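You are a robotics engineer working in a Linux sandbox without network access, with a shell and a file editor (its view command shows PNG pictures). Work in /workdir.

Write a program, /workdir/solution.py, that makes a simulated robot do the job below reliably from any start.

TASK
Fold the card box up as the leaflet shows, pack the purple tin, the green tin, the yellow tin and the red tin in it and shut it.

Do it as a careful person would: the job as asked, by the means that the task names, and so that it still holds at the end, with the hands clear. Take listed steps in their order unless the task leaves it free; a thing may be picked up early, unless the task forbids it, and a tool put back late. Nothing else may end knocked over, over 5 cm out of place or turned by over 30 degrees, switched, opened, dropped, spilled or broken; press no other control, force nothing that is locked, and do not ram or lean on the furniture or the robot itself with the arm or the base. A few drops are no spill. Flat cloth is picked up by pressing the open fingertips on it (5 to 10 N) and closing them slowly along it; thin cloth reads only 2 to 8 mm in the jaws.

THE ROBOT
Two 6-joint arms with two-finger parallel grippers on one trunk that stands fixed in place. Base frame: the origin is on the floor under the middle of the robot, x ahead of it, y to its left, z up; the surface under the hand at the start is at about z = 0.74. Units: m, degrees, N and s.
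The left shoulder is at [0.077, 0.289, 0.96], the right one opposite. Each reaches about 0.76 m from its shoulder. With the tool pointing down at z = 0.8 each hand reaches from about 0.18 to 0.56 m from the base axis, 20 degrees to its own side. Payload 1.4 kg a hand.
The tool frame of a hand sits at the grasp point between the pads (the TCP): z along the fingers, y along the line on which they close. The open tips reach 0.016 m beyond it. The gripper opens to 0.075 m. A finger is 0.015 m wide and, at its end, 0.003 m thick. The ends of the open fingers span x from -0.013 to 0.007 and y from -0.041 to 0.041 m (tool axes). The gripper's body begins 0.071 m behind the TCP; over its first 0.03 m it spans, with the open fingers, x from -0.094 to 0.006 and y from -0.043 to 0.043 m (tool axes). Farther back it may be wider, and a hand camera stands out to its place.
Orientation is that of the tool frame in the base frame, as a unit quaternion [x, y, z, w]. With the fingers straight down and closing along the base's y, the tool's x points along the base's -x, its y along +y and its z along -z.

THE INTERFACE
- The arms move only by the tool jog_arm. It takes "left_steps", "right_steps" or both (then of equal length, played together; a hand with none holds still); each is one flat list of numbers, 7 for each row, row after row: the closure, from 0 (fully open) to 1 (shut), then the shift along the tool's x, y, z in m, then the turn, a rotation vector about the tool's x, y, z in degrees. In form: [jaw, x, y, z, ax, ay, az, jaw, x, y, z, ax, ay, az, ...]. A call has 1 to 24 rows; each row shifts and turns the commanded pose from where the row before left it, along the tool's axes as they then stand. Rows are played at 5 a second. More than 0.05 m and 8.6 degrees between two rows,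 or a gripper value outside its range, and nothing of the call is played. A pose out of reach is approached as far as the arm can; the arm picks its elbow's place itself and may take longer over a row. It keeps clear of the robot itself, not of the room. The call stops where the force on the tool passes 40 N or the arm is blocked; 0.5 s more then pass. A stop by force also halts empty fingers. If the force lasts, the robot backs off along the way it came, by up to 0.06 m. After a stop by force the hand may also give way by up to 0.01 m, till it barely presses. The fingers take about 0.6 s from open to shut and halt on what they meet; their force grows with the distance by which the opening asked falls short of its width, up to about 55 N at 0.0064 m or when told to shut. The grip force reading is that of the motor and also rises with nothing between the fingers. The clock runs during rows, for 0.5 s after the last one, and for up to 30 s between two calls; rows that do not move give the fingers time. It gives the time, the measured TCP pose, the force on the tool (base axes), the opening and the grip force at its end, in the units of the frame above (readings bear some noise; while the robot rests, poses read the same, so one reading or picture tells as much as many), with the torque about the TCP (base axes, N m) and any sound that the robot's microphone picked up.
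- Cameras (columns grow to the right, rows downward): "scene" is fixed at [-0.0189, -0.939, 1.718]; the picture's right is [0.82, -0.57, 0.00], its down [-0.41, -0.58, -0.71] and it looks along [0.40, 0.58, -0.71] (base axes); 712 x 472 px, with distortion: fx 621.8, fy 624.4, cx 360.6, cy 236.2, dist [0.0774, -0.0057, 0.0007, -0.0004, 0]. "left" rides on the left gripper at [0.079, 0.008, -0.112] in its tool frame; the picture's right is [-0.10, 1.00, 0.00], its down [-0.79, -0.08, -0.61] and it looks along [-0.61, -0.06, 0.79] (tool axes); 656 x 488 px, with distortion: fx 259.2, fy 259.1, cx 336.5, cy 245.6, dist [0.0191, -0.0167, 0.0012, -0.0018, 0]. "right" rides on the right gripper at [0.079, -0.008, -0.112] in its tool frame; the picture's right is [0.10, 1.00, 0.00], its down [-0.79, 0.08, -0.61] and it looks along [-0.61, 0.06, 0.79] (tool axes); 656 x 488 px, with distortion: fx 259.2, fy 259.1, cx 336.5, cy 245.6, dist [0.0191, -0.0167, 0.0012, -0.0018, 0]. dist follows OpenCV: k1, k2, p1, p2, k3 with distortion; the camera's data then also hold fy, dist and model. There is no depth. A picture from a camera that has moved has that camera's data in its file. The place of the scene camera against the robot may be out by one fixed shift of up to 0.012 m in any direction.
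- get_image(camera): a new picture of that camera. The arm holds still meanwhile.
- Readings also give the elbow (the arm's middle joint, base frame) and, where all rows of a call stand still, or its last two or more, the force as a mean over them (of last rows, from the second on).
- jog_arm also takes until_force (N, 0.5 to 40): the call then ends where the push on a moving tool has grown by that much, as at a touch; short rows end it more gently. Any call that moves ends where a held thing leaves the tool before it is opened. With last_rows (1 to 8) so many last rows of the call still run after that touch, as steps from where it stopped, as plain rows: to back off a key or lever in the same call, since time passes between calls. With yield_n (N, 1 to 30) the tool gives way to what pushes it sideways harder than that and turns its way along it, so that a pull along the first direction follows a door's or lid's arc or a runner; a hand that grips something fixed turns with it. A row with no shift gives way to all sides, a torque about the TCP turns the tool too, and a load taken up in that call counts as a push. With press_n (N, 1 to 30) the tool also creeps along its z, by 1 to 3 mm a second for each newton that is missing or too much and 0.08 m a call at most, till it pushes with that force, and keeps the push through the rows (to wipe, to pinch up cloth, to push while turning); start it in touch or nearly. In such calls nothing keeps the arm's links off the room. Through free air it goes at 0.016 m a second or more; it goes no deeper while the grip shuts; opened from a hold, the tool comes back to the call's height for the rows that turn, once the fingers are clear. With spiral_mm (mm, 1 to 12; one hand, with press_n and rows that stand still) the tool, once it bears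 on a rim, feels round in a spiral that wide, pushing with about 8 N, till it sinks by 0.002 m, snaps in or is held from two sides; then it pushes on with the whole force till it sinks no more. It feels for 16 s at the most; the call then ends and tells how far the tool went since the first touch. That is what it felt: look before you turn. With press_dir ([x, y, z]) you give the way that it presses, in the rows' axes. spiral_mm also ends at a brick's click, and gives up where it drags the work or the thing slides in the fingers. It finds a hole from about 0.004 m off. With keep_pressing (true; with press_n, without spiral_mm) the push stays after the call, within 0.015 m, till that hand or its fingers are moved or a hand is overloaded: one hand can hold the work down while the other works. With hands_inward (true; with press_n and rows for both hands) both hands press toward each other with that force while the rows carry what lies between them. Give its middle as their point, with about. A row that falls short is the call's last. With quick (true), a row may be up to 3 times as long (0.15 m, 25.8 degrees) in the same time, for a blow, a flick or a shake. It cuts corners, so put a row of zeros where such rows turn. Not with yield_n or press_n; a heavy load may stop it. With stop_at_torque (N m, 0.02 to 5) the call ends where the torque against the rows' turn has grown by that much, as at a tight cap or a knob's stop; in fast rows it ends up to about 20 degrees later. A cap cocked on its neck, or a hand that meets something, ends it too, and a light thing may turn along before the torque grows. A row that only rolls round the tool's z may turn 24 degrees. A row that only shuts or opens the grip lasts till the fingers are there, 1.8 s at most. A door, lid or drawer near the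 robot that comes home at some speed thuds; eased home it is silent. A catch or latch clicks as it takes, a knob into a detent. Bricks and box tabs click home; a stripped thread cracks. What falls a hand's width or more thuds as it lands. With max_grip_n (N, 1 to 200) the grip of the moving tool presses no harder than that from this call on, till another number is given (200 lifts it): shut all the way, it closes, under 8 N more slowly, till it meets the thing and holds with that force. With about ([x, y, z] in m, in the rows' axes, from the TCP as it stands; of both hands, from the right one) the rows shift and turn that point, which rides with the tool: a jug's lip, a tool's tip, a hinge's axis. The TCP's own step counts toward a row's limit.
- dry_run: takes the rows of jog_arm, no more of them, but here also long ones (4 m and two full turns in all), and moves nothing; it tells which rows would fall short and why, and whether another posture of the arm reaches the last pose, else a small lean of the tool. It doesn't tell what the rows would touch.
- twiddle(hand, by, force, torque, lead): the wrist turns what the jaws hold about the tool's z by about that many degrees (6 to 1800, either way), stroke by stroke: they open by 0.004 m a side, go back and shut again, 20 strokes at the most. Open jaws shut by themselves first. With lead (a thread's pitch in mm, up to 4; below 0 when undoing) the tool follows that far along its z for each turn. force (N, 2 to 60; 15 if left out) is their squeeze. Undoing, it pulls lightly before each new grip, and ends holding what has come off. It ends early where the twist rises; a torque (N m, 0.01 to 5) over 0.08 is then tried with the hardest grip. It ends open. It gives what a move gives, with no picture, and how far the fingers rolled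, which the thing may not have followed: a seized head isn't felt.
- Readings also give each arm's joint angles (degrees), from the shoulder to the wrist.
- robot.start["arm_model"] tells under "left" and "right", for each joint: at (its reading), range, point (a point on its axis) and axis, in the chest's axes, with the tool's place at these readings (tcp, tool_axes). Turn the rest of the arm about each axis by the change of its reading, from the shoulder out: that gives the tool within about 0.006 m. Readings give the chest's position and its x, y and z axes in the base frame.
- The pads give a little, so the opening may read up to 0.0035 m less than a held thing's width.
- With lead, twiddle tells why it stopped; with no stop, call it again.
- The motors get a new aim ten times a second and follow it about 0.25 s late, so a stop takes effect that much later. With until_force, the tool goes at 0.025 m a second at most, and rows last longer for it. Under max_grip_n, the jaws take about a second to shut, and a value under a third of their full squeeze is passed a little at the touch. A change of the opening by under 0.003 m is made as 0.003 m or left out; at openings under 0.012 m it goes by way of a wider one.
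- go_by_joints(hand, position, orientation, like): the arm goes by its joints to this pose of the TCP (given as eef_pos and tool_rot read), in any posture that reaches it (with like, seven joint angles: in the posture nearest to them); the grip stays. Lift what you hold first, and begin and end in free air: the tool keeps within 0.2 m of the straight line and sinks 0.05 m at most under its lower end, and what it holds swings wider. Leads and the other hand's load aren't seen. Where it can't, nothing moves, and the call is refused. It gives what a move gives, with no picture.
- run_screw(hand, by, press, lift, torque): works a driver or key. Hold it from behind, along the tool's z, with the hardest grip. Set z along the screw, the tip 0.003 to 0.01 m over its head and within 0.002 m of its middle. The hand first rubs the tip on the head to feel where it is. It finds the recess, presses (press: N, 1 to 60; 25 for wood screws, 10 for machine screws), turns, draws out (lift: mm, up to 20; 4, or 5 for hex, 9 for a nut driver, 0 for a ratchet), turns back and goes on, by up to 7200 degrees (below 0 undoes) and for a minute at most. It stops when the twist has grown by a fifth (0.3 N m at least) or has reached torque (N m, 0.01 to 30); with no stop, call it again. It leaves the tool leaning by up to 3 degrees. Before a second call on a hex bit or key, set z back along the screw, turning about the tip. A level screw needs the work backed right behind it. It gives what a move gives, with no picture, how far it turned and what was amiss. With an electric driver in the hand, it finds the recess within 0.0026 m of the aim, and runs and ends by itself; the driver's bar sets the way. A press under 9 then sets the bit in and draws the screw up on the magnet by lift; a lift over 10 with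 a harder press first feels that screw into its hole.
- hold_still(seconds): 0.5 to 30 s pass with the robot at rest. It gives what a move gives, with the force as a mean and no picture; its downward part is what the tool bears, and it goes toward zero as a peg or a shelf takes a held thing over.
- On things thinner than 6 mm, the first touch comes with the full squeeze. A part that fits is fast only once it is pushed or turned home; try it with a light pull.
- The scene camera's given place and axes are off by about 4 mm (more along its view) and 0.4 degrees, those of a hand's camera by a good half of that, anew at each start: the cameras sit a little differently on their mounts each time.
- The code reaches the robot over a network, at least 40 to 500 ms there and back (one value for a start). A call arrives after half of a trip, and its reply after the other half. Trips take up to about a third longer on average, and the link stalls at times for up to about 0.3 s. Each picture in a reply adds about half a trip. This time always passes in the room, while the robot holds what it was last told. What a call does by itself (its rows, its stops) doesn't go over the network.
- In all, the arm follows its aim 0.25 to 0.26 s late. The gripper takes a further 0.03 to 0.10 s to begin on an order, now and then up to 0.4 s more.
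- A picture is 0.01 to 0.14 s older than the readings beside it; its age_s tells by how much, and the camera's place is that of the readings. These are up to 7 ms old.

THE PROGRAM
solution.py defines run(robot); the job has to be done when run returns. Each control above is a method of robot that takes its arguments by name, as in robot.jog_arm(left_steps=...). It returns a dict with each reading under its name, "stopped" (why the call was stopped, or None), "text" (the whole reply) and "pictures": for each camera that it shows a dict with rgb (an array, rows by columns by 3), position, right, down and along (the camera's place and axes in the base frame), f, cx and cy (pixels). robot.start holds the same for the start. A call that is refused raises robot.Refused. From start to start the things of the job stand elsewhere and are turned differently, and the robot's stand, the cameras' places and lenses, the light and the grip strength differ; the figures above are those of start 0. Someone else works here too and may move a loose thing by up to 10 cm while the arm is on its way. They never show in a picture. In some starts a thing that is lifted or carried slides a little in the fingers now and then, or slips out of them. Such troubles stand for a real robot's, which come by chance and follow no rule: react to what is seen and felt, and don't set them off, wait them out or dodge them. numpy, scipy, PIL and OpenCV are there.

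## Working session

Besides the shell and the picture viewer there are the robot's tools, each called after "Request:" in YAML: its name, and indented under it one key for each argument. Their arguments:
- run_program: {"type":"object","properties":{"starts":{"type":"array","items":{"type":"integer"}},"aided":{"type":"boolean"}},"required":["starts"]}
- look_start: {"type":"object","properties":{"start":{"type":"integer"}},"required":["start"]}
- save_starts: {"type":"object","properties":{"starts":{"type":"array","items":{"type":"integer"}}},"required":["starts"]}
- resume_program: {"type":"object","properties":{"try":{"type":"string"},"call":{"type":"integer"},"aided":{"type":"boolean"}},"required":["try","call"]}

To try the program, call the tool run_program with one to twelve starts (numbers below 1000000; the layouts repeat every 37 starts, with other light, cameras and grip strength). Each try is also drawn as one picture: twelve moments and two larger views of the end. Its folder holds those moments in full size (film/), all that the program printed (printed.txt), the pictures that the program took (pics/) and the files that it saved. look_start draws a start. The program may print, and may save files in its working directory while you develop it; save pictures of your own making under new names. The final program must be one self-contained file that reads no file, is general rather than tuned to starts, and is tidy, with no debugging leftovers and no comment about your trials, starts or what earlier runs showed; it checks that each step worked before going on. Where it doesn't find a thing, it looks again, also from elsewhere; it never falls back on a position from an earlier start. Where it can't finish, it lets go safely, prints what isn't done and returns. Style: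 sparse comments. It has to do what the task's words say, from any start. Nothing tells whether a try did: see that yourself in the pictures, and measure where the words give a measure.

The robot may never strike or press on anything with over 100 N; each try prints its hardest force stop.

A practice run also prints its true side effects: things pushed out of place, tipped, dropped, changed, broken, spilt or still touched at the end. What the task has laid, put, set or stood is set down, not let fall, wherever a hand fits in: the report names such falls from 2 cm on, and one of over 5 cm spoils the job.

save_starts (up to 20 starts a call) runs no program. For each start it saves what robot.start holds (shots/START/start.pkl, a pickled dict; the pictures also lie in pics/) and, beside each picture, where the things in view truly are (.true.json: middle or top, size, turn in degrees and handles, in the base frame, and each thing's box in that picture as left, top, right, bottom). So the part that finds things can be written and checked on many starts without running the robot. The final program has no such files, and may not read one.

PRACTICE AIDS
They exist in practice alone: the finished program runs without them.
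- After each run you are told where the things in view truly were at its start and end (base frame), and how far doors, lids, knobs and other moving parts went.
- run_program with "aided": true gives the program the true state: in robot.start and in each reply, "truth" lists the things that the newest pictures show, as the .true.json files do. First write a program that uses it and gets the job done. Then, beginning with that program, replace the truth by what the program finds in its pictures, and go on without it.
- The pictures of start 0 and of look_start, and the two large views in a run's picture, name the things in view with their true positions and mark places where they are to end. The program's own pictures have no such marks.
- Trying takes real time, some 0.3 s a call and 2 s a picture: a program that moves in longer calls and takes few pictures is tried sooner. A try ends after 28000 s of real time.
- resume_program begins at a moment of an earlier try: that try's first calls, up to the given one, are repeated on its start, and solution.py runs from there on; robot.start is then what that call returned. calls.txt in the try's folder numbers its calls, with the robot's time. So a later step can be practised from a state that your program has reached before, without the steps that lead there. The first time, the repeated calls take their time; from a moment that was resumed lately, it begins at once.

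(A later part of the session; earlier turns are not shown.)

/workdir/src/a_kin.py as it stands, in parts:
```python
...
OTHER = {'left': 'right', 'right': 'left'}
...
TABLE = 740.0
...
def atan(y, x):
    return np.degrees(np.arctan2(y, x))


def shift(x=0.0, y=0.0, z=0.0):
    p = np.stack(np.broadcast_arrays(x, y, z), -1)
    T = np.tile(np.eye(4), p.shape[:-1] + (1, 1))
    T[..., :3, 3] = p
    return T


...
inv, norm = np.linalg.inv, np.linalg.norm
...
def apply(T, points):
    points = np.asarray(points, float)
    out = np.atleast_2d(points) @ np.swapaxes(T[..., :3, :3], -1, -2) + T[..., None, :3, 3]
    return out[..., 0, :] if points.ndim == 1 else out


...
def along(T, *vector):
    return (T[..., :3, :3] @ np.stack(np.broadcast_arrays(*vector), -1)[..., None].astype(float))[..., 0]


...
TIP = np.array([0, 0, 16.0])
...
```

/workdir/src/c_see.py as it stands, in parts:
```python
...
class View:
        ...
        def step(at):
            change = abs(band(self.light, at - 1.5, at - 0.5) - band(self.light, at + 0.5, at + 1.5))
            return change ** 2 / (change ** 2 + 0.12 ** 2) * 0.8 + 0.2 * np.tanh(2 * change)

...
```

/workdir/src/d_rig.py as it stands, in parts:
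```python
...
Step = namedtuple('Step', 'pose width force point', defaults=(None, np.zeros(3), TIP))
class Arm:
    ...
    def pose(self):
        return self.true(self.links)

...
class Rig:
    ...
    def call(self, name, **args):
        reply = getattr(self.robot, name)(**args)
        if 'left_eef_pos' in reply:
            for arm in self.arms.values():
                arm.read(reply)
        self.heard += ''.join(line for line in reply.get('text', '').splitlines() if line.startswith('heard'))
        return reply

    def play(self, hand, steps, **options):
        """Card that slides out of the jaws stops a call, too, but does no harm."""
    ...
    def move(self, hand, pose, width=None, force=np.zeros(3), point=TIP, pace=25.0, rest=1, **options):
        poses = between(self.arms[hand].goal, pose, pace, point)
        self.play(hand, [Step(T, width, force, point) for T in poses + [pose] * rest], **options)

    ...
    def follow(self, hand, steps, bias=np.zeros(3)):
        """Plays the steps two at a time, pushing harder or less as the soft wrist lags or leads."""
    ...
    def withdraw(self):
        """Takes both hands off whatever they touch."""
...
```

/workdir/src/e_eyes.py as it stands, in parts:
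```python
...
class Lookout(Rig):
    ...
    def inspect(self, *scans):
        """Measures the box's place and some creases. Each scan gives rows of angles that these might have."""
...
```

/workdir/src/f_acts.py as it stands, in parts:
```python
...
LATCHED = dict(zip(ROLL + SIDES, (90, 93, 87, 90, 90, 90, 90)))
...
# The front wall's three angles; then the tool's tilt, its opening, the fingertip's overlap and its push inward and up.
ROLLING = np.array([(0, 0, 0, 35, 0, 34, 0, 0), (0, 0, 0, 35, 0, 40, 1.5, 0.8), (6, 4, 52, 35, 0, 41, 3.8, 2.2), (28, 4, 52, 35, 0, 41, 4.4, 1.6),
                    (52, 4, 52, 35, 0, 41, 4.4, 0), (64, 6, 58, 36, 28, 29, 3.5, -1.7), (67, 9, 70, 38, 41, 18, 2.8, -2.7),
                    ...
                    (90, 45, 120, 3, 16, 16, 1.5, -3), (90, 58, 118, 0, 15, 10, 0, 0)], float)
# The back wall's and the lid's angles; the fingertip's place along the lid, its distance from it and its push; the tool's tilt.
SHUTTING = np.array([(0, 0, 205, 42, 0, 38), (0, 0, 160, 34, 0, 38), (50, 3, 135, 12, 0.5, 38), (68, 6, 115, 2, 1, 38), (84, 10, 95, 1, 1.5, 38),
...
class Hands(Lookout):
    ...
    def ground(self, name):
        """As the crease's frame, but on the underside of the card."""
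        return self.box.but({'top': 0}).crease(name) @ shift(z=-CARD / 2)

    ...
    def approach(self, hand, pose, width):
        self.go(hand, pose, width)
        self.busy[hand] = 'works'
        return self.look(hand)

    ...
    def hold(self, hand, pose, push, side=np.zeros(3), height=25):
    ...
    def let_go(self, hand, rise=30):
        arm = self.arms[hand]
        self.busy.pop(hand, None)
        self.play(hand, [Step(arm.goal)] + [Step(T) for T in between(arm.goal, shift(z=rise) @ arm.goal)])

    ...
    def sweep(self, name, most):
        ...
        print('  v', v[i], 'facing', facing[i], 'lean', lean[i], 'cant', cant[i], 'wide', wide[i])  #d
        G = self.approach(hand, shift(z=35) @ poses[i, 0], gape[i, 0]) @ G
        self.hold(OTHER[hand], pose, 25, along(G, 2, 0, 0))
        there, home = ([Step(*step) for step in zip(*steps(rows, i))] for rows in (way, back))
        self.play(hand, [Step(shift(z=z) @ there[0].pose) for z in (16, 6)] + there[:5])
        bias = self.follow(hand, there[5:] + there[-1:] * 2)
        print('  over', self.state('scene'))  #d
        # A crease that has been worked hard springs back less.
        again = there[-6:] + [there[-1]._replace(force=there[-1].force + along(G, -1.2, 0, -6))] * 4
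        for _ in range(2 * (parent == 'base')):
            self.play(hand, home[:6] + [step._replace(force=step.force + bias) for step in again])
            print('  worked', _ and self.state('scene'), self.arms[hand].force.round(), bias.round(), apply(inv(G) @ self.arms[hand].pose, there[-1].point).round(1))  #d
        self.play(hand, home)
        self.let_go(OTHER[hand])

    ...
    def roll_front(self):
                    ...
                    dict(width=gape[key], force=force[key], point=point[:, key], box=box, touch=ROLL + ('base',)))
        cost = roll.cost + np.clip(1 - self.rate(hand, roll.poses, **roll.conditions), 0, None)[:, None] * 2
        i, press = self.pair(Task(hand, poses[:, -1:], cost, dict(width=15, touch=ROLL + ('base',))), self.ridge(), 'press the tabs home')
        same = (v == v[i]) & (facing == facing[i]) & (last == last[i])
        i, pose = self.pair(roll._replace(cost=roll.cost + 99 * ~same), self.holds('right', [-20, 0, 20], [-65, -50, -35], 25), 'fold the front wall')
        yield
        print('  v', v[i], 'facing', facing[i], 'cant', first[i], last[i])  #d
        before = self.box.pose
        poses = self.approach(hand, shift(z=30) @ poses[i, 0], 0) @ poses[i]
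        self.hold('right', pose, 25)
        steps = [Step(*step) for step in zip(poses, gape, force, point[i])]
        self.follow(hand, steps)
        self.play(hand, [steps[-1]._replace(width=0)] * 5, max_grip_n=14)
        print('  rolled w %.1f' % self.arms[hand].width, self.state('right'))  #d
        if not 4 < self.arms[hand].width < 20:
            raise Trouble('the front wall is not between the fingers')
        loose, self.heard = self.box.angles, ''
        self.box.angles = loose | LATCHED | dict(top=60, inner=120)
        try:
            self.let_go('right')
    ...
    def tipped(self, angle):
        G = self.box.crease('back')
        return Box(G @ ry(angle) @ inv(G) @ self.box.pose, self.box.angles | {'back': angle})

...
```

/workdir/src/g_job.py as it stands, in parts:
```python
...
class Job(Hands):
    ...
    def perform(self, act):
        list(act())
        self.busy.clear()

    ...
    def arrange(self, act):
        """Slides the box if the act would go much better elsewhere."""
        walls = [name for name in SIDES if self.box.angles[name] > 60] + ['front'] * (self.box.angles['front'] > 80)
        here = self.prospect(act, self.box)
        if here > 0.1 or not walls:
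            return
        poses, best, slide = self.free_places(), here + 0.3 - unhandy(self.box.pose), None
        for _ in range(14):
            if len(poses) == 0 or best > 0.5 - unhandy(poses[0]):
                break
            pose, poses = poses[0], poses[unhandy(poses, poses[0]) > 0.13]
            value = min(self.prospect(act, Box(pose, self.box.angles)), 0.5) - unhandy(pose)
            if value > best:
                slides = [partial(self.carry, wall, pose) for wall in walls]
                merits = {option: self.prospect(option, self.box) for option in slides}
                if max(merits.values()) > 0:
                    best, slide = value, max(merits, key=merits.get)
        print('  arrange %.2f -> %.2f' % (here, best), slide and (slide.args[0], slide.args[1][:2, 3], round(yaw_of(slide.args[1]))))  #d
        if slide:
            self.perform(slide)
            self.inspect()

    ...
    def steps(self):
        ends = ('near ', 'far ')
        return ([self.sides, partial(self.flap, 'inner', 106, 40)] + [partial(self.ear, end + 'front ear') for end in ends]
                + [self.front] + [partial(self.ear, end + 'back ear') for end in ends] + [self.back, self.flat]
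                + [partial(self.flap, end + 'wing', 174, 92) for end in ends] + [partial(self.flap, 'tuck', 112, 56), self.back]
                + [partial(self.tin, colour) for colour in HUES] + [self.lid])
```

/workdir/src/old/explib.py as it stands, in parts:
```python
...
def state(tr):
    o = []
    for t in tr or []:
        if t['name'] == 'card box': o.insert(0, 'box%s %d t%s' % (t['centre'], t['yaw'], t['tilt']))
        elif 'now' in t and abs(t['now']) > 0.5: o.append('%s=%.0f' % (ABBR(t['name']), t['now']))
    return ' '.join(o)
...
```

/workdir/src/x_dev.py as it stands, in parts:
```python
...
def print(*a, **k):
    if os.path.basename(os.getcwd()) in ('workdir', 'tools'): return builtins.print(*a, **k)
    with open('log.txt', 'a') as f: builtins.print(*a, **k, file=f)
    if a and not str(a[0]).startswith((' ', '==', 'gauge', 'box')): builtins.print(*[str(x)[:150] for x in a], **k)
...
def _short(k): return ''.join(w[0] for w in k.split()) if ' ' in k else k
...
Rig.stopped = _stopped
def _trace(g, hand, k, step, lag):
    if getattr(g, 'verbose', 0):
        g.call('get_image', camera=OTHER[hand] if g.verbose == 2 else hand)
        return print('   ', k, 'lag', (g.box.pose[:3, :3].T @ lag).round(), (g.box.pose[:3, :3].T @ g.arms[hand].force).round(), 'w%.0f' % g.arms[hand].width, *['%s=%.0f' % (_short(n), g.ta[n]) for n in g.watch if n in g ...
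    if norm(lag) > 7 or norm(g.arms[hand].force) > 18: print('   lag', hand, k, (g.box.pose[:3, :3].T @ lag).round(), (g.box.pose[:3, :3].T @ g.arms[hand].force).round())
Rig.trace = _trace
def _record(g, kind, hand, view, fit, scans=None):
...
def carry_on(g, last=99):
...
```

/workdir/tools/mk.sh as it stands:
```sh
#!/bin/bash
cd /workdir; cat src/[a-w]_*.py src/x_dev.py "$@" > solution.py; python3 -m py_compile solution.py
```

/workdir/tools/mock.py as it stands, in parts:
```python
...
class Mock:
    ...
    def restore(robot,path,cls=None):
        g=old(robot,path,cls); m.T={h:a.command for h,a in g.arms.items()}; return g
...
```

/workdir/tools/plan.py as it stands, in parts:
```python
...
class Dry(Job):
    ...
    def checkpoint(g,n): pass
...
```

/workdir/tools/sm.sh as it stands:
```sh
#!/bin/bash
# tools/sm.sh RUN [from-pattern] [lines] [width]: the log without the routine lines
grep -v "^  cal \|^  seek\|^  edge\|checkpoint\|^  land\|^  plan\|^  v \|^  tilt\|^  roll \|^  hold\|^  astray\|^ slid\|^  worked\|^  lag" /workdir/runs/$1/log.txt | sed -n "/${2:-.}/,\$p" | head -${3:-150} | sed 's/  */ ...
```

```bash
cd /workdir; awk '/checkpoint 443/,/checkpoint 471/' runs/088_start2/log.txt | cut -c1-260; sed -n '455,467p' runs/088_start2/calls.txt | cut -c1-200
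```

```text
  checkpoint 443 cpu 597
== fold the front wall
  arrange -0.60 -> -0.38 ('near side', array([400.,  -8.]), -10)
  plan slide the box 1.50 cost 0.07 right
  look #446 right 78/88 fix [-0.7 -2.3  0.9] d(0 1 0.5) top=11/0 inner=39/54
  inspect #453 right 166/183 fix [5.4 0.5 0.4] d(-3 1 -0.1) top=11/0 inner=39/54
  plan press the tabs home 0.74 cost 1.19 work 0.97 hold 0.74 gap 1.20
  plan fold the front wall 0.94 cost 0.37 work 0.97 hold 0.94 gap 1.61
  v [35] facing [-1] cant [0] [-34]
  look #455 left 174/228 fix [-2.6  5.5 -1.3] d(0 -4 0.0) top=10/0 inner=39/54
  land right -2.5 F -1.0 -> -8.1 [-2.1 -0.5  0.5]
  hold right [-20. -70.   4.] tilt 0 [ -1.   2. -26.]
   lag left 0 [ -1. -29.  10.] [  2. -18. -10.]
fold the front wall: the left hand is held up
STOP left stopped in row 2 (right hand): the force on the tool passed its limit at 40 N (the readings are from after the stop); the commanded pose is now the measured one
  at call 465 ['carry_on1957', 'front1768', 'until1659', 'withdraw882'] q [-4. 47. 99. 40. 28.  5.] now [-4. 46. 99. 41. 30.  5.] trunk 8.71 F [ 1. -2. -4.] w 12
  astray left True [ 0.   0.1 -0.3  0.  -0.6 -0.4]
  astray left False [ 0.1  0.1  0.1  0.1 -0.4  0.2]
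  inspect #471 left 195/263 39/46 fix [ -1.3 -12.4   0.4] d(-1 -4 0.1) front=-3/0 top=4/-1 inner=22/25 nbe=-20/-24
  checkpoint 471 cpu 757
455 1041.5 s get_image
456 1044.4 s jog_arm
457 1046.2 s jog_arm
458 1047.5 s jog_arm
459 1048.9 s jog_arm
460 1050.3 s jog_arm
461 1051.7 s jog_arm
462 1053.1 s jog_arm
463 1054.5 s jog_arm
464 1055.9 s jog_arm
465 1056.8 s jog_arm
466 1058.2 s jog_arm
467 1060.6 s jog_arm
```

```bash
cd /workdir; grep -h -B1 -A1 "^  worked" runs/087_start31/log.txt runs/088_start2/log.txt | grep "worked\|over" | cut -c1-200; grep -h "cpu" runs/088_start2/log.txt | tr '\n' ' '; grep -h "cpu" runs/087_start31/log.txt | tr '\n' ' '
```

```text
  over d(-2 -3 0.0) fs=141 fbe=-12 ffe=-12
  worked 0 [ -3.   3. -15.] [ 1. -0.  1.] [-35.6 -31.   25.3]
  worked d(-2 -3 0.0) fs=147 fbe=-28 ffe=-28 [ -2.   3. -14.] [ 1. -0.  1.] [-37.1 -31.4  25. ]
  over d(5 -1 0.8) ns=135 nbe=-2 nfe=-2
  worked 0 [  6.   0. -17.] [1. 0. 0.] [-43.6  46.4  28.2]
  worked d(5 -1 1.4) ns=144 nbe=-22 nfe=-22 [  5.   1. -15.] [1. 0. 0.] [-47.2  45.3  30.3]
  over d(-4 -1 -0.9) fs=136 ffe=-4 fbe=-4
  worked 0 [ -7.   2. -15.] [-3.  0.  1.] [-40.2 -31.3  24.2]
  worked d(-5 -1 -1.8) fs=153 ffe=-50 fbe=-50 [ -7.   1. -14.] [-3.  0.  1.] [-45.2 -29.6  24.3]
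  over d(1 -2 0.3) ns=136 nfe=-2 nbe=-2
  worked 0 [  7.   2. -17.] [2. 1. 1.] [-44.5   6.2  27.7]
  worked d(1 -2 0.3) ns=153 nfe=-52 nbe=-52 [  5.   0. -13.] [2. 1. 1.] [-47.4   4.6  25.2]
  checkpoint 40 cpu 15   checkpoint 64 cpu 22   checkpoint 100 cpu 34   checkpoint 130 cpu 39   checkpoint 163 cpu 51   checkpoint 190 cpu 55   checkpoint 216 cpu 59   checkpoint 241 cpu 63   checkpoint 265 cpu 67   checkpoint 290 cpu 82   checkpoint 316 cpu 91   checkpoint 364 cpu 257   checkpoint 403 cpu 422   checkpoint 443 cpu 597   checkpoint 471 cpu 757   checkpoint 513 cpu 922   checkpoint 42 cpu 16   checkpoint 65 cpu 26   checkpoint 99 cpu 37   checkpoint 121 cpu 39   checkpoint 152 cpu 48   checkpoint 177 cpu 50   checkpoint 202 cpu 52   checkpoint 228 cpu 63   checkpoint 257 cpu 70   checkpoint 296 cpu 89   checkpoint 336 cpu 107   checkpoint 375 cpu 215   checkpoint 416 cpu 233   checkpoint 455 cpu 320 
```

```bash
cd /workdir; tools/e <<'E'
cut('f',"ROLLING = np.array","# The back wall's and the lid's",'''ROLLING = np.array([(0, 0, 0, 38, 0, 34, 0, 0), (0, 0, 0, 38, 0, 40, 2, 1), (4, 4, 52, 38, 0, 50, 5, 2.6), (26, 4, 52, 38, 0, 50, 5.2, 2),
                    (54, 4, 52, 38, 0, 49, 4.8, 0.3), (65, 6, 58, 38, 26, 31, 3.5, -1.7), (67, 9, 70, 38, 41, 18, 2.8, -2.7),
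                    (72, 10, 80, 36, 41, 15, 2.4, -4), (84, 12, 99, 27, 38, 15, 2, -5.3), (89, 26, 118, 15, 28, 15, 1.5, -5.5),
                    (90, 45, 120, 3, 16, 16, 1.5, -3), (90, 58, 118, 0, 15, 10, 0, 0)], float)
''')
sub('f',"poses = self.approach(hand, shift(z=30) @ poses[i, 0], 0) @ poses[i]\n        self.hold('right', pose, 25)\n        steps = [Step(*step) for step in zip(poses, gape, force, point[i])]\n        self.follow(hand, steps)",
"poses = self.approach(hand, poses[i, 0] @ shift(z=-35), 0) @ poses[i]\n        self.hold('right', pose, 25)\n        steps = [Step(*step) for step in zip(poses, gape, force, point[i])]\n        self.move(hand, poses[0], pace=12)\n        self.follow(hand, steps)")
sub('f',"along(G, -1.2, 0, -6)","along(G, 0, 0, -5)")
sub('g',"if here > 0.1 or not walls:","if here > 0.1 - 0.5 * bool(self.setbacks) or not walls:")
sub('g',"partial(self.flap, 'inner', 106, 40)","partial(self.flap, 'inner', 106, 32)")
sub('x',"""def _trace(g, hand, k, step, lag):
""","""def _trace(g, hand, k, step, lag):
    if getattr(g, 'verbose', 0) == 3:
        a = g.arms[hand]; u, v, z = apply(inv(g.ground('front')) @ a.pose, step.point); u -= 3
        if k in g.shots: g.call('get_image', camera=OTHER[hand])
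        return print('   ', k, 'R %.1f polar %.0f' % (np.hypot(u, z - 1.5), atan(z - 1.5, u)), 'lag', (g.box.pose[:3, :3].T @ lag).round(), (g.box.pose[:3, :3].T @ a.force).round(), *['%s=%.0f' % (_short(n), g.ta[n]) for n in g.watch if n in g.fresh and k in g.shots])
""")
E
cat > tmp/r.py <<'E'
def run(robot):
    g = restore(robot, '087_start31', 257); g.verbose = 3; g.shots = (12, 20, 26, 30); g.watch = ['front', 'top', 'inner', 'near front ear', 'far front ear']
    g.next = 4
    try: g.perform(g.roll_front)
    except Trouble as t: print(t); g.withdraw()
    g.verbose = 0; g.checkpoint('x')
    print('  end', g.state('left'), {_short(k): round(v) for k, v in g.ta.items()})
E
tools/mk.sh tmp/r.py
```

```text
(no output)
```

Request:
resume_program:
  try: "087_start31"
  call: 257
  aided: true

```text
start 31: the program ran to its end; ended at 600 s after 80 calls; force stops 0; side effects: none; picture: runs/089_start31/film.png
truly, at the start (base frame, m): card box middle [0.394, -0.138, 0.741], turned 168.0 degrees; purple tin middle [0.28, 0.181, 0.75], turned 63.0 degrees; card box inside top [0.394, -0.14, 0.743], turned 168.0 degrees; green tin middle [0.373, 0.153, 0.75], turned -109.0 degrees; yellow tin middle [0.284, 0.063, 0.75], turned 9.0 degrees; red tin middle [0.506, 0.162, 0.75], turned -29.0 degrees; card box right side middle [0.285, -0.115, 0.741], turned to 0.0 degrees (shut 90.0, open 0.0); card box right back ear middle [0.261, -0.224, 0.741], turned to 0.0 degrees (shut 90.0, open 0.0); card box right front ear middle [0.309, -0.005, 0.741], turned to -0.0 degrees (shut 90.0, open 0.0); card box back wall middle [0.371, -0.248, 0.741], turned to -0.0 degrees (shut 90.0, open 0.0); card box front wall middle [0.418, -0.028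, 0.741], turned to -0.0 degrees (shut 90.0, open 0.0); card box wall top middle [0.424, 0.0, 0.741], turned to -0.0 degrees (shut 90.0, open 0.0); card box inner wall middle [0.43, 0.028, 0.741], turned to -0.0 degrees (shut 90.0, open 0.0); card box left side middle [0.504, -0.162, 0.741], turned to 0.0 degrees (shut 90.0, open 0.0); card box right lid wing middle [0.248, -0.335, 0.741], turned to 0.0 degrees (shut 90.0, open 0.0); card box left back ear middle [0.48, -0.271, 0.741], turned to 0.0 degrees (shut 90.0, open 0.0)
truly, at the end (base frame, m): card box middle [0.394, -0.122, 0.741], turned 168.0 degrees; purple tin middle [0.28, 0.181, 0.75], turned 63.0 degrees; card box inside top [0.393, -0.124, 0.743], turned 168.0 degrees; yellow tin middle [0.284, 0.063, 0.75], turned 9.0 degrees; red tin middle [0.506, 0.162, 0.75], turned -29.0 degrees; card box wall top middle [0.411, -0.04, 0.792], turned to 92.3 degrees (shut 90.0, open 0.0); card box inner wall middle [0.41, -0.044, 0.767], turned to 86.9 degrees (shut 90.0, open 0.0); card box front wall middle [0.411, -0.037, 0.767], turned to 89.5 degrees (shut 90.0, open 0.0); card box right front ear middle [0.354, -0.029, 0.767], turned to 89.6 degrees (shut 90.0, open 0.0); card box left side middle [0.478, -0.139, 0.767], turned to 89.8 degrees (shut 90.0, open 0.0); card box right side middle [0.309, -0.104, 0.767], turned to 89.8 degrees (shut 90.0, open 0.0); card box left back ear middle [0.461, -0.249, 0.767], turned to -10.2 degrees (shut 90.0, open 0.0); card box right back ear middle [0.283, -0.213, 0.767], turned to -7.0 degrees (shut 90.0, open 0.0); card box back wall middle [0.371, -0.232, 0.742], turned to 0.3 degrees (shut 90.0, open 0.0); box leaflet middle [0.688, -0.137, 0.873], turned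 -88.0 degrees; card box lid middle [0.349, -0.337, 0.742], turned to -0.4 degrees (shut 90.0, open 0.0)
truly, parts that move: card box right side turns from 90 (shut) to 0 (open) degrees: 0 at the start, 0 to 144.1 on the way, 89.8 at the end; card box right back ear turns from 90 (shut) to 0 (open) degrees: 0 at the start, -21.5 to 0 on the way, -7 at the end; card box right front ear turns from 90 (shut) to 0 (open) degrees: -0 at the start, -21.5 to 146.9 on the way, 89.6 at the end; card box back wall turns from 90 (shut) to 0 (open) degrees: -0 at the start, -0 to 0.7 on the way, 0.3 at the end; card box front wall turns from 90 (shut) to 0 (open) degrees: -0 at the start, -0.8 to 91.1 on the way, 89.5 at the end; card box wall top turns from 90 (shut) to 0 (open) degrees: -0 at the start, -0 to 94.6 on the way, 92.3 at the end; card box inner wall turns from 90 (shut) to 0 (open) degrees: -0 at the start, -0 to 122.8 on the way, 86.9 at the end; card box left side turns from 90 (shut) to 0 (open) degrees: 0 at the start, 0 to 147 on the way, 89.8 at the end
```

```bash
cd /workdir; cat runs/089_start31/log.txt | cut -c1-130 | head -60
```

```text
  plan press the tabs home 1.07 cost 0.72 work 1.07 hold 1.11 gap 1.13
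  plan fold the front wall 1.06 cost 0.24 work 1.06 hold 1.30 gap 1.26
  v [15] facing [-1] cant [0] [-45]
  look #259 left 181/246 fix [-3.  -0.8  0.2] d(1 0 0.3) inner=43/48
  land right -2.5 F -0.9 -> -7.3 [0.6 0.7 0.9]
  hold right [-19. -63.   5.] tilt 0 [  2.   3. -25.]
    0 R 72.1 polar 5 lag [-2.  4. -2.] [ 1. -1. -1.]
    2 R 66.4 polar 7 lag [-2.  5. -4.] [ 4. -2. -2.]
    4 R 57.8 polar 8 lag [ 1.  4. -4.] [ 4. -4. -1.]
    6 R 57.6 polar 12 lag [1. 0. 3.] [-2. -3.  4.]
    8 R 58.0 polar 23 lag [ 1. -0.  3.] [-2. -3.  3.]
    10 R 57.7 polar 37 lag [ 1. -1.  4.] [-1. -4.  3.]
    12 R 58.4 polar 53 lag [ 0. -1.  2.] [-1. -5.  0.] front=45 top=4 inner=59 nfe=80 ffe=80
    14 R 61.5 polar 66 lag [0. 0. 3.] [-1. -1.  1.]
    16 R 65.2 polar 77 lag [ 0. -2.  5.] [-0. -3.  2.]
    18 R 68.3 polar 86 lag [ 0. -0.  4.] [-4. -2.  1.]
    20 R 73.7 polar 94 lag [-1.  0. -1.] [ 4. -2. -0.] front=67 top=5 inner=66 nfe=84 ffe=84
    22 R 71.9 polar 98 lag [-1. -1. -0.] [ 4. -2. -3.]
    24 R 69.1 polar 104 lag [ 0. -0.  1.] [ 1. -3. -3.]
    26 R 66.2 polar 116 lag [ 0.  2. -0.] [ 4. -1. -3.] front=81 top=8 inner=86 nfe=88 ffe=88
    28 R 65.0 polar 126 lag [ 0.  5. -3.] [ 2. -2. -5.]
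 slid left stopped in row 3 (le
  slack [-1.  1. -5.]
    30 R 56.5 polar 129 lag [ 1.  3. -5.] [  0.  -3. -14.] front=90 top=9 inner=104 nfe=91 ffe=91
 slid left stopped in row 1 (le
  slack [-0. -0. -5.]
 slid left stopped in row 3 (le
    32 R 48.5 polar 132 lag [ 2.  4. -6.] [ -3.  -1. -18.]
    34 R 40.3 polar 131 lag [ 2.  3. -4.] [ -0.  -0. -14.]
 slid left stopped in row 3 (le
  slack [-1. -0. -4.]
    36 R 27.7 polar 128 lag [-1. -2.  2.] [ 3.  1. -1.]
    38 R 25.4 polar 137 lag [6. 2. 2.] [-0.  4. -2.]
    40 R 19.4 polar 143 lag [6. 2. 3.] [ 2.  5. -0.]
  rolled w 9.2 d(1 0 0.3) ns=88 nfe=90 front=90 top=58 inner=121 fs=88 ffe=90
  astray right True [-0.2  0.3 -0.6  0.4 -0.  -0.1]
  astray right False [-0.1 -0.3  0.4 -0.2  0.  -0.3]
  look #308 right 58/93 fix [5.  0.3 1.4] d(-0 -0 0.4) 
  land right -5 F -0.6 -> -5.4 [-0.8  3.7  0.6]
  pressed [  1.7 -48.8  59.1] [  1.   2. -32.]  d(-2 1 0.2) 
  down 3 w 8.6 [  3.  -3. -15.] [ -0.   1. -32.] 
  down 6 w 8.9 [  6.  -2. -23.] [  1.   1. -31.] heard: click, click
  clicked d(-2 1 0.2) top=83 inner=98
  land left -0.5 F -1.2 -> -5.1 [-0.   1.1  1.9]
  both [-6.  18.5 58.6] [ -2.   2. -21.] [  1.   0. -34.] d(-2 2 0.2) top=94 inner=86
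  checkpoint 336 cpu 10
  end d(-8 13 0.3)  {'ns': 90, 'nbe': -7, 'nfe': 90, 'back': 0, 'front': 90, 'top': 92, 'inner': 87, 'fs': 90, 'nw': 0, 'fbe': -10
```

```bash
cd /workdir; tools/e <<'E'
cut('f',"        self.let_go('right')\n        self.play('left', [Step(left.goal, 30)] * 3","    def tipped(",'''        self.play('left', [Step(left.goal, 30)] * 3, max_grip_n=200)
        self.let_go('left', 60 if apply(left.pose, TIP)[2] < TABLE + 45 else 25)
        self.let_go('right')

''')
E
cat > tmp/r.py <<'E'
def run(robot):
    g = restore(robot, '089_start31', 336); g.box.angles.update(LATCHED); g.inspect()
    g.next = 5; carry_on(g)
    print('  end', g.state('left'), {_short(k): round(v) for k, v in g.ta.items()})
E
tools/mk.sh tmp/r.py
```

```text
(no output)
```

Request:
resume_program:
  try: "089_start31"
  call: 336
  aided: true

```text
start 31: the program ran to its end; ended at 1068 s after 289 calls; force stops 1, the hardest at 42 N; side effects: none; picture: runs/090_start31/film.png
truly, at the start (base frame, m): card box middle [0.394, -0.138, 0.741], turned 168.0 degrees; purple tin middle [0.28, 0.181, 0.75], turned 63.0 degrees; card box inside top [0.394, -0.14, 0.743], turned 168.0 degrees; green tin middle [0.373, 0.153, 0.75], turned -109.0 degrees; yellow tin middle [0.284, 0.063, 0.75], turned 9.0 degrees; red tin middle [0.506, 0.162, 0.75], turned -29.0 degrees; card box right side middle [0.285, -0.115, 0.741], turned to 0.0 degrees (shut 90.0, open 0.0); card box right back ear middle [0.261, -0.224, 0.741], turned to 0.0 degrees (shut 90.0, open 0.0); card box right front ear middle [0.309, -0.005, 0.741], turned to -0.0 degrees (shut 90.0, open 0.0); card box back wall middle [0.371, -0.248, 0.741], turned to -0.0 degrees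 (shut 90.0, open 0.0); card box front wall middle [0.418, -0.028, 0.741], turned to -0.0 degrees (shut 90.0, open 0.0); card box wall top middle [0.424, 0.0, 0.741], turned to -0.0 degrees (shut 90.0, open 0.0); card box inner wall middle [0.43, 0.028, 0.741], turned to -0.0 degrees (shut 90.0, open 0.0); card box left side middle [0.504, -0.162, 0.741], turned to 0.0 degrees (shut 90.0, open 0.0); card box right lid wing middle [0.248, -0.335, 0.741], turned to 0.0 degrees (shut 90.0, open 0.0); card box left back ear middle [0.48, -0.271, 0.741], turned to 0.0 degrees (shut 90.0, open 0.0)
truly, at the end (base frame, m): card box middle [0.397, -0.128, 0.741], turned 169.0 degrees; purple tin middle [0.28, 0.181, 0.75], turned 63.0 degrees; card box inside top [0.397, -0.129, 0.743], turned 169.0 degrees; green tin middle [0.373, 0.153, 0.75], turned -109.0 degrees; yellow tin middle [0.284, 0.063, 0.75], turned 9.0 degrees; red tin middle [0.506, 0.162, 0.75], turned -29.0 degrees; card box right back ear middle [0.323, -0.203, 0.767], turned to 81.0 degrees (shut 90.0, open 0.0); card box right lid wing middle [0.255, -0.327, 0.744], turned to 0.2 degrees (shut 90.0, open 0.0); card box back wall middle [0.376, -0.238, 0.742], turned to 1.7 degrees (shut 90.0, open 0.0); card box lid middle [0.356, -0.343, 0.744], turned to -1.0 degrees (shut 90.0, open 0.0); card box right side middle [0.312, -0.111, 0.767], turned to 89.1 degrees (shut 90.0, open 0.0); card box left back ear middle [0.438, -0.224, 0.767], turned to 82.4 degrees (shut 90.0, open 0.0); card box lid flap middle [0.336, -0.444, 0.746], turned to 0.6 degrees (shut 90.0, open 0.0); card box left lid wing middle [0.455, -0.365, 0.744], turned to 0.2 degrees (shut 90.0, open 0.0); card box wall top middle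 [0.413, -0.046, 0.793], turned to 87.8 degrees (shut 90.0, open 0.0); card box left side middle [0.482, -0.144, 0.767], turned to 89.1 degrees (shut 90.0, open 0.0)
truly, parts that move: card box right side turns from 90 (shut) to 0 (open) degrees: 0 at the start, 0 to 90 on the way, 89.1 at the end; card box right back ear turns from 90 (shut) to 0 (open) degrees: 0 at the start, -7 to 148.6 on the way, 81 at the end; card box right front ear turns from 90 (shut) to 0 (open) degrees: -0 at the start, -0 to 96.1 on the way, 89.6 at the end; card box back wall turns from 90 (shut) to 0 (open) degrees: -0 at the start, -0 to 89.5 on the way, 1.7 at the end; card box front wall turns from 90 (shut) to 0 (open) degrees: -0 at the start, -0 to 91.1 on the way, 89.4 at the end; card box wall top turns from 90 (shut) to 0 (open) degrees: -0 at the start, -0 to 94.6 on the way, 87.8 at the end; card box inner wall turns from 90 (shut) to 0 (open) degrees: -0 at the start, -0 to 122.8 on the way, 91.4 at the end; card box left side turns from 90 (shut) to 0 (open) degrees: 0 at the start, 0 to 89.8 on the way, 89.1 at the end
STOP right stopped in row 3 (right hand): the force on the tool passed its limit at 42 N (the readings are from after the stop); the commanded pose is now the me
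fold the near wing: the right arm was stopped
NOT DONE fold the near wing it did not work out
```

```bash
cd /workdir; tools/sm.sh 090_start31 . 200 130
```

```text
 | I #340 l 139/210 d(-0 7 0.7) front=94/90 fbe=-16/-10
== near back ear | L #344 r 128/156 d(-1 4 0.2) fbe=-16/-10
 over d(-1 4 0.4) nbe=149 front=90 fbe=-10 | I #374 r 205/235 19/23 d(2 0 -0.1) nbe=80/81 fbe=-11/-10
== far back ear | L #376 r 131/151 d(1 -1 -0.7) 
 over d(1 -1 -0.7) fbe=155 | I #402 l 138/195 9/11 d(1 1 0.1) fbe=84/83
== back wall | L #404 l 113/154 d(1 -2 0.8) 
 lag l 10 [-1 -6 7] [1 -5 -2]
 over d(2 -88 0.6) t89 nbe=90 back=90 top=88 inner=91 fbe=90 | I #434 r 221/253 47/54 d(0 -0 -0.1) top=93/88 back=30/90~
== lay the lid flat | I #456 r 219/241 50/54 d(-0 -1 -0.8) top=92/88 back=0/0 fs=86/89
== near wing | L #458 r 82/89 d(1 -0 -0.1) top=92/88
 u -26.6 [70 70 70 70 70 65 47 19] d(1 -0 -0.1) front=89 top=88 fs=89 | I #478 r 190/222 14/13 d(-0 -0 -0.1) nw=-1/0
== near wing | L #480 r 83/89 d(1 0 -0.1) front=84/89
STOP r stopped in row 3 (right hand): the force on the tool passed its limit at 42 N (the readings are from after the stop); the c
 at call 496 ['perform1667', 'act1729', 'pry1278', 'bear1257'] q [5 31 130 24 0 -77] now [6 28 133 34 8 -73] trunk 9.97 F [-3 -3 -
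fold the near wing: the r arm was stopped | I #507 l 188/213 21/21 d(-0 -1 0.2) nw=-1/1
== near wing | L #510 r 82/89 d(1 -1 0.3) fbe=79/82
 u -28.0 [72 72 72 72 72 66 66 37 0] d(1 -2 0.3) t1  | I #532 r 184/224 15/15 d(-1 -1 0.3) nw=-1/0
== near wing | L #534 r 82/88 d(0 -1 0.1) front=85/89
 u -26.8 [73 73 73 72 72 59 32] d(0 -1 0.2) t1  | I #553 r 211/243 21/21 d(0 -2 0.1) nw=-2/0
== near wing | L #555 r 79/89 d(1 -1 0.2) 
 u -27.6 [74 74 74 74 74 61 37 8] d(1 -1 0.2) t1  | I #575 r 219/241 21/21 d(1 -1 0.0) nw=-2/0
== near wing | L #577 r 77/89 d(1 -1 0.3) 
 u -27.3 [75 75 75 74 74 65 44 16] d(1 -2 0.3) t1 inner=91 | I #598 r 217/241 21/21 d(1 -1 -0.1) inner=95/91 nw=-2/0
== near wing | L #600 r 66/88 d(2 -1 -0.0) inner=95/91
 u -26.9 [74 74 74 74 74 65 26] d(2 -2 0.1) t1 inner=91 | I #620 r 207/237 21/21 d(1 -1 -0.1) top=85/88 inner=95/91 nw=-2/0
NOT DONE fold the near wing it did not work out
 end d(1 -1 -0.1) top=88 {'ns': 89, 'nbe': 81, 'nfe': 90, 'back': 2, 'front': 89, 'top': 88, 'inner': 91, 'fs': 89, 'nw': 0, 'fbe'
```

```bash
cd /workdir; awk '/== fold the near wing/,0' runs/090_start31/log.txt | grep -v "checkpoint\|inspect" | cut -c1-200 | head -44; grep -A5 "== fold the .*wing\|== fold the tuck" runs/074_start14/log.txt | grep "start the\|  v .*most\|  u \|land" | cut -c1-160
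```

```text
== fold the near wing
  plan start the near wing 1.33 cost 0.20 right
  v 0 facing -1 cant 12 most 32
  look #458 right 82/89 fix [-4.2  1.4 -0.7] d(1 -0 -0.1) top=92/88
  land right -5 F -0.6 -> -10.6 [-0.4 -1.5 -3. ]
  u -26.6 [70. 70. 70. 70. 70. 65. 47. 19.] d(1 -0 -0.1) front=89 top=88 fs=89
== fold the near wing
  plan start the near wing 1.32 cost 0.20 right
  v 0 facing -1 cant 12 most 32
  look #480 right 83/89 fix [-1.5 -0.2 -0.8] d(1 0 -0.1) front=84/89
  land right -5 F -1.2 -> -8.9 [-0.7 -1.9 -3.1]
STOP right stopped in row 3 (right hand): the force on the tool passed its limit at 42 N (the readings are from after the stop); the commanded pose is now the measured one
  at call 496 ['perform1667', 'act1729', 'pry1278', 'bear1257'] q [  5.  31. 130.  24.   0. -77.] now [  6.  28. 133.  34.   8. -73.] trunk 9.97 F [-3. -3. -9.] w 26
fold the near wing: the right arm was stopped
  astray right True [ 0.8  0.9 -1.5  1.2  0.   0.4]
  astray right False [ 0.1  0.3 -0.1  0.2 -0.   0. ]
  astray left True [ 0.5  1.4 -1.2  0.2 -0.3 -0. ]
  astray left False [ 0.3  0.4 -0.5  0.4 -0.1  0.3]
== fold the near wing
  plan start the near wing 1.33 cost 0.20 right
  v 0 facing -1 cant 12 most 32
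  look #510 right 82/89 fix [-1.9 -0.3  0.8] d(1 -1 0.3) fbe=79/82
  land right -8 F -1.1 -> -11.8 [ 1.  -2.1 -4.7]
  u -28.0 [72. 72. 72. 72. 72. 66. 66. 37.  0.] d(1 -2 0.3) t1 
== fold the near wing
  plan start the near wing 1.33 cost 0.20 right
  v 0 facing -1 cant 12 most 32
  look #534 right 82/88 fix [-0.8 -0.5  0.9] d(0 -1 0.1) front=85/89
  land right -5 F -1.2 -> -4.9 [ 0.   0.  -4.1]
  u -26.8 [73. 73. 73. 72. 72. 59. 32.] d(0 -1 0.2) t1 
== fold the near wing
  plan start the near wing 1.33 cost 0.20 right
  v 0 facing -1 cant 12 most 32
  look #555 right 79/89 fix [-1.6 -2.   1. ] d(1 -1 0.2) 
  land right -5 F -1.1 -> -5.1 [ 0.9 -0.  -4.2]
  u -27.6 [74. 74. 74. 74. 74. 61. 37.  8.] d(1 -1 0.2) t1 
== fold the near wing
  plan start the near wing 1.33 cost 0.20 right
  v 0 facing -1 cant 12 most 32
  look #577 right 77/89 fix [-1.5 -0.2  1.4] d(1 -1 0.3) 
  land right -8 F -1.2 -> -13.7 [ 0.3 -1.5 -5.5]
  u -27.3 [75. 75. 75. 74. 74. 65. 44. 16.] d(1 -2 0.3) t1 inner=91
== fold the near wing
  plan start the near wing 1.33 cost 0.20 right
  plan start the near wing 1.50 cost 0.00 right
  v 0 facing -1 cant 0 most 32
  land right -2.5 F -1.4 -> -8.1 [ 1.  -0.9 -0.8]
  u -27.7 [69. 53.  0.] d(-1 -0 0.3) inner=96
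  plan start the near wing 1.50 cost 0.00 right
  v 0 facing -1 cant 0 most 32
  land right -5 F -1.4 -> -13.4 [ 1.6 -0.9 -1.8]
  u -28.3 [65. 65. 64. 64. 62. 61. 59. 58.] d(-1 -1 0.2) inner=96 nw=54 top=83
  land left -5 F -0.9 -> -5.1 [ 0.4 -4.2  0.9]
  plan start the far wing 1.50 cost 0.00 right
  v 0 facing -1 cant 0 most 32
  land right -8 F -1.1 -> -8.3 [ 1.5  1.7 -1.3]
  u -25.1 [66. 66. 65. 65. 64. 62. 60. 58.] d(2 -0 0.4) inner=96 fbe=84 fw=54
  plan start the tuck 1.42 cost 0.25 right
  v -25 facing 1 cant 12 most 32
  land right -5 F -0.6 -> -10.1 [ 4.2 -0.3 -1.1]
  u -25.9 [66. 66. 65. 64. 63. 62. 60. 58.] d(0 -1 -0.2) t2 top=83 tuck=54 fw=96
  land left -5 F -1.0 -> -8.4 [ 0.3  0.1 -1.3]
```

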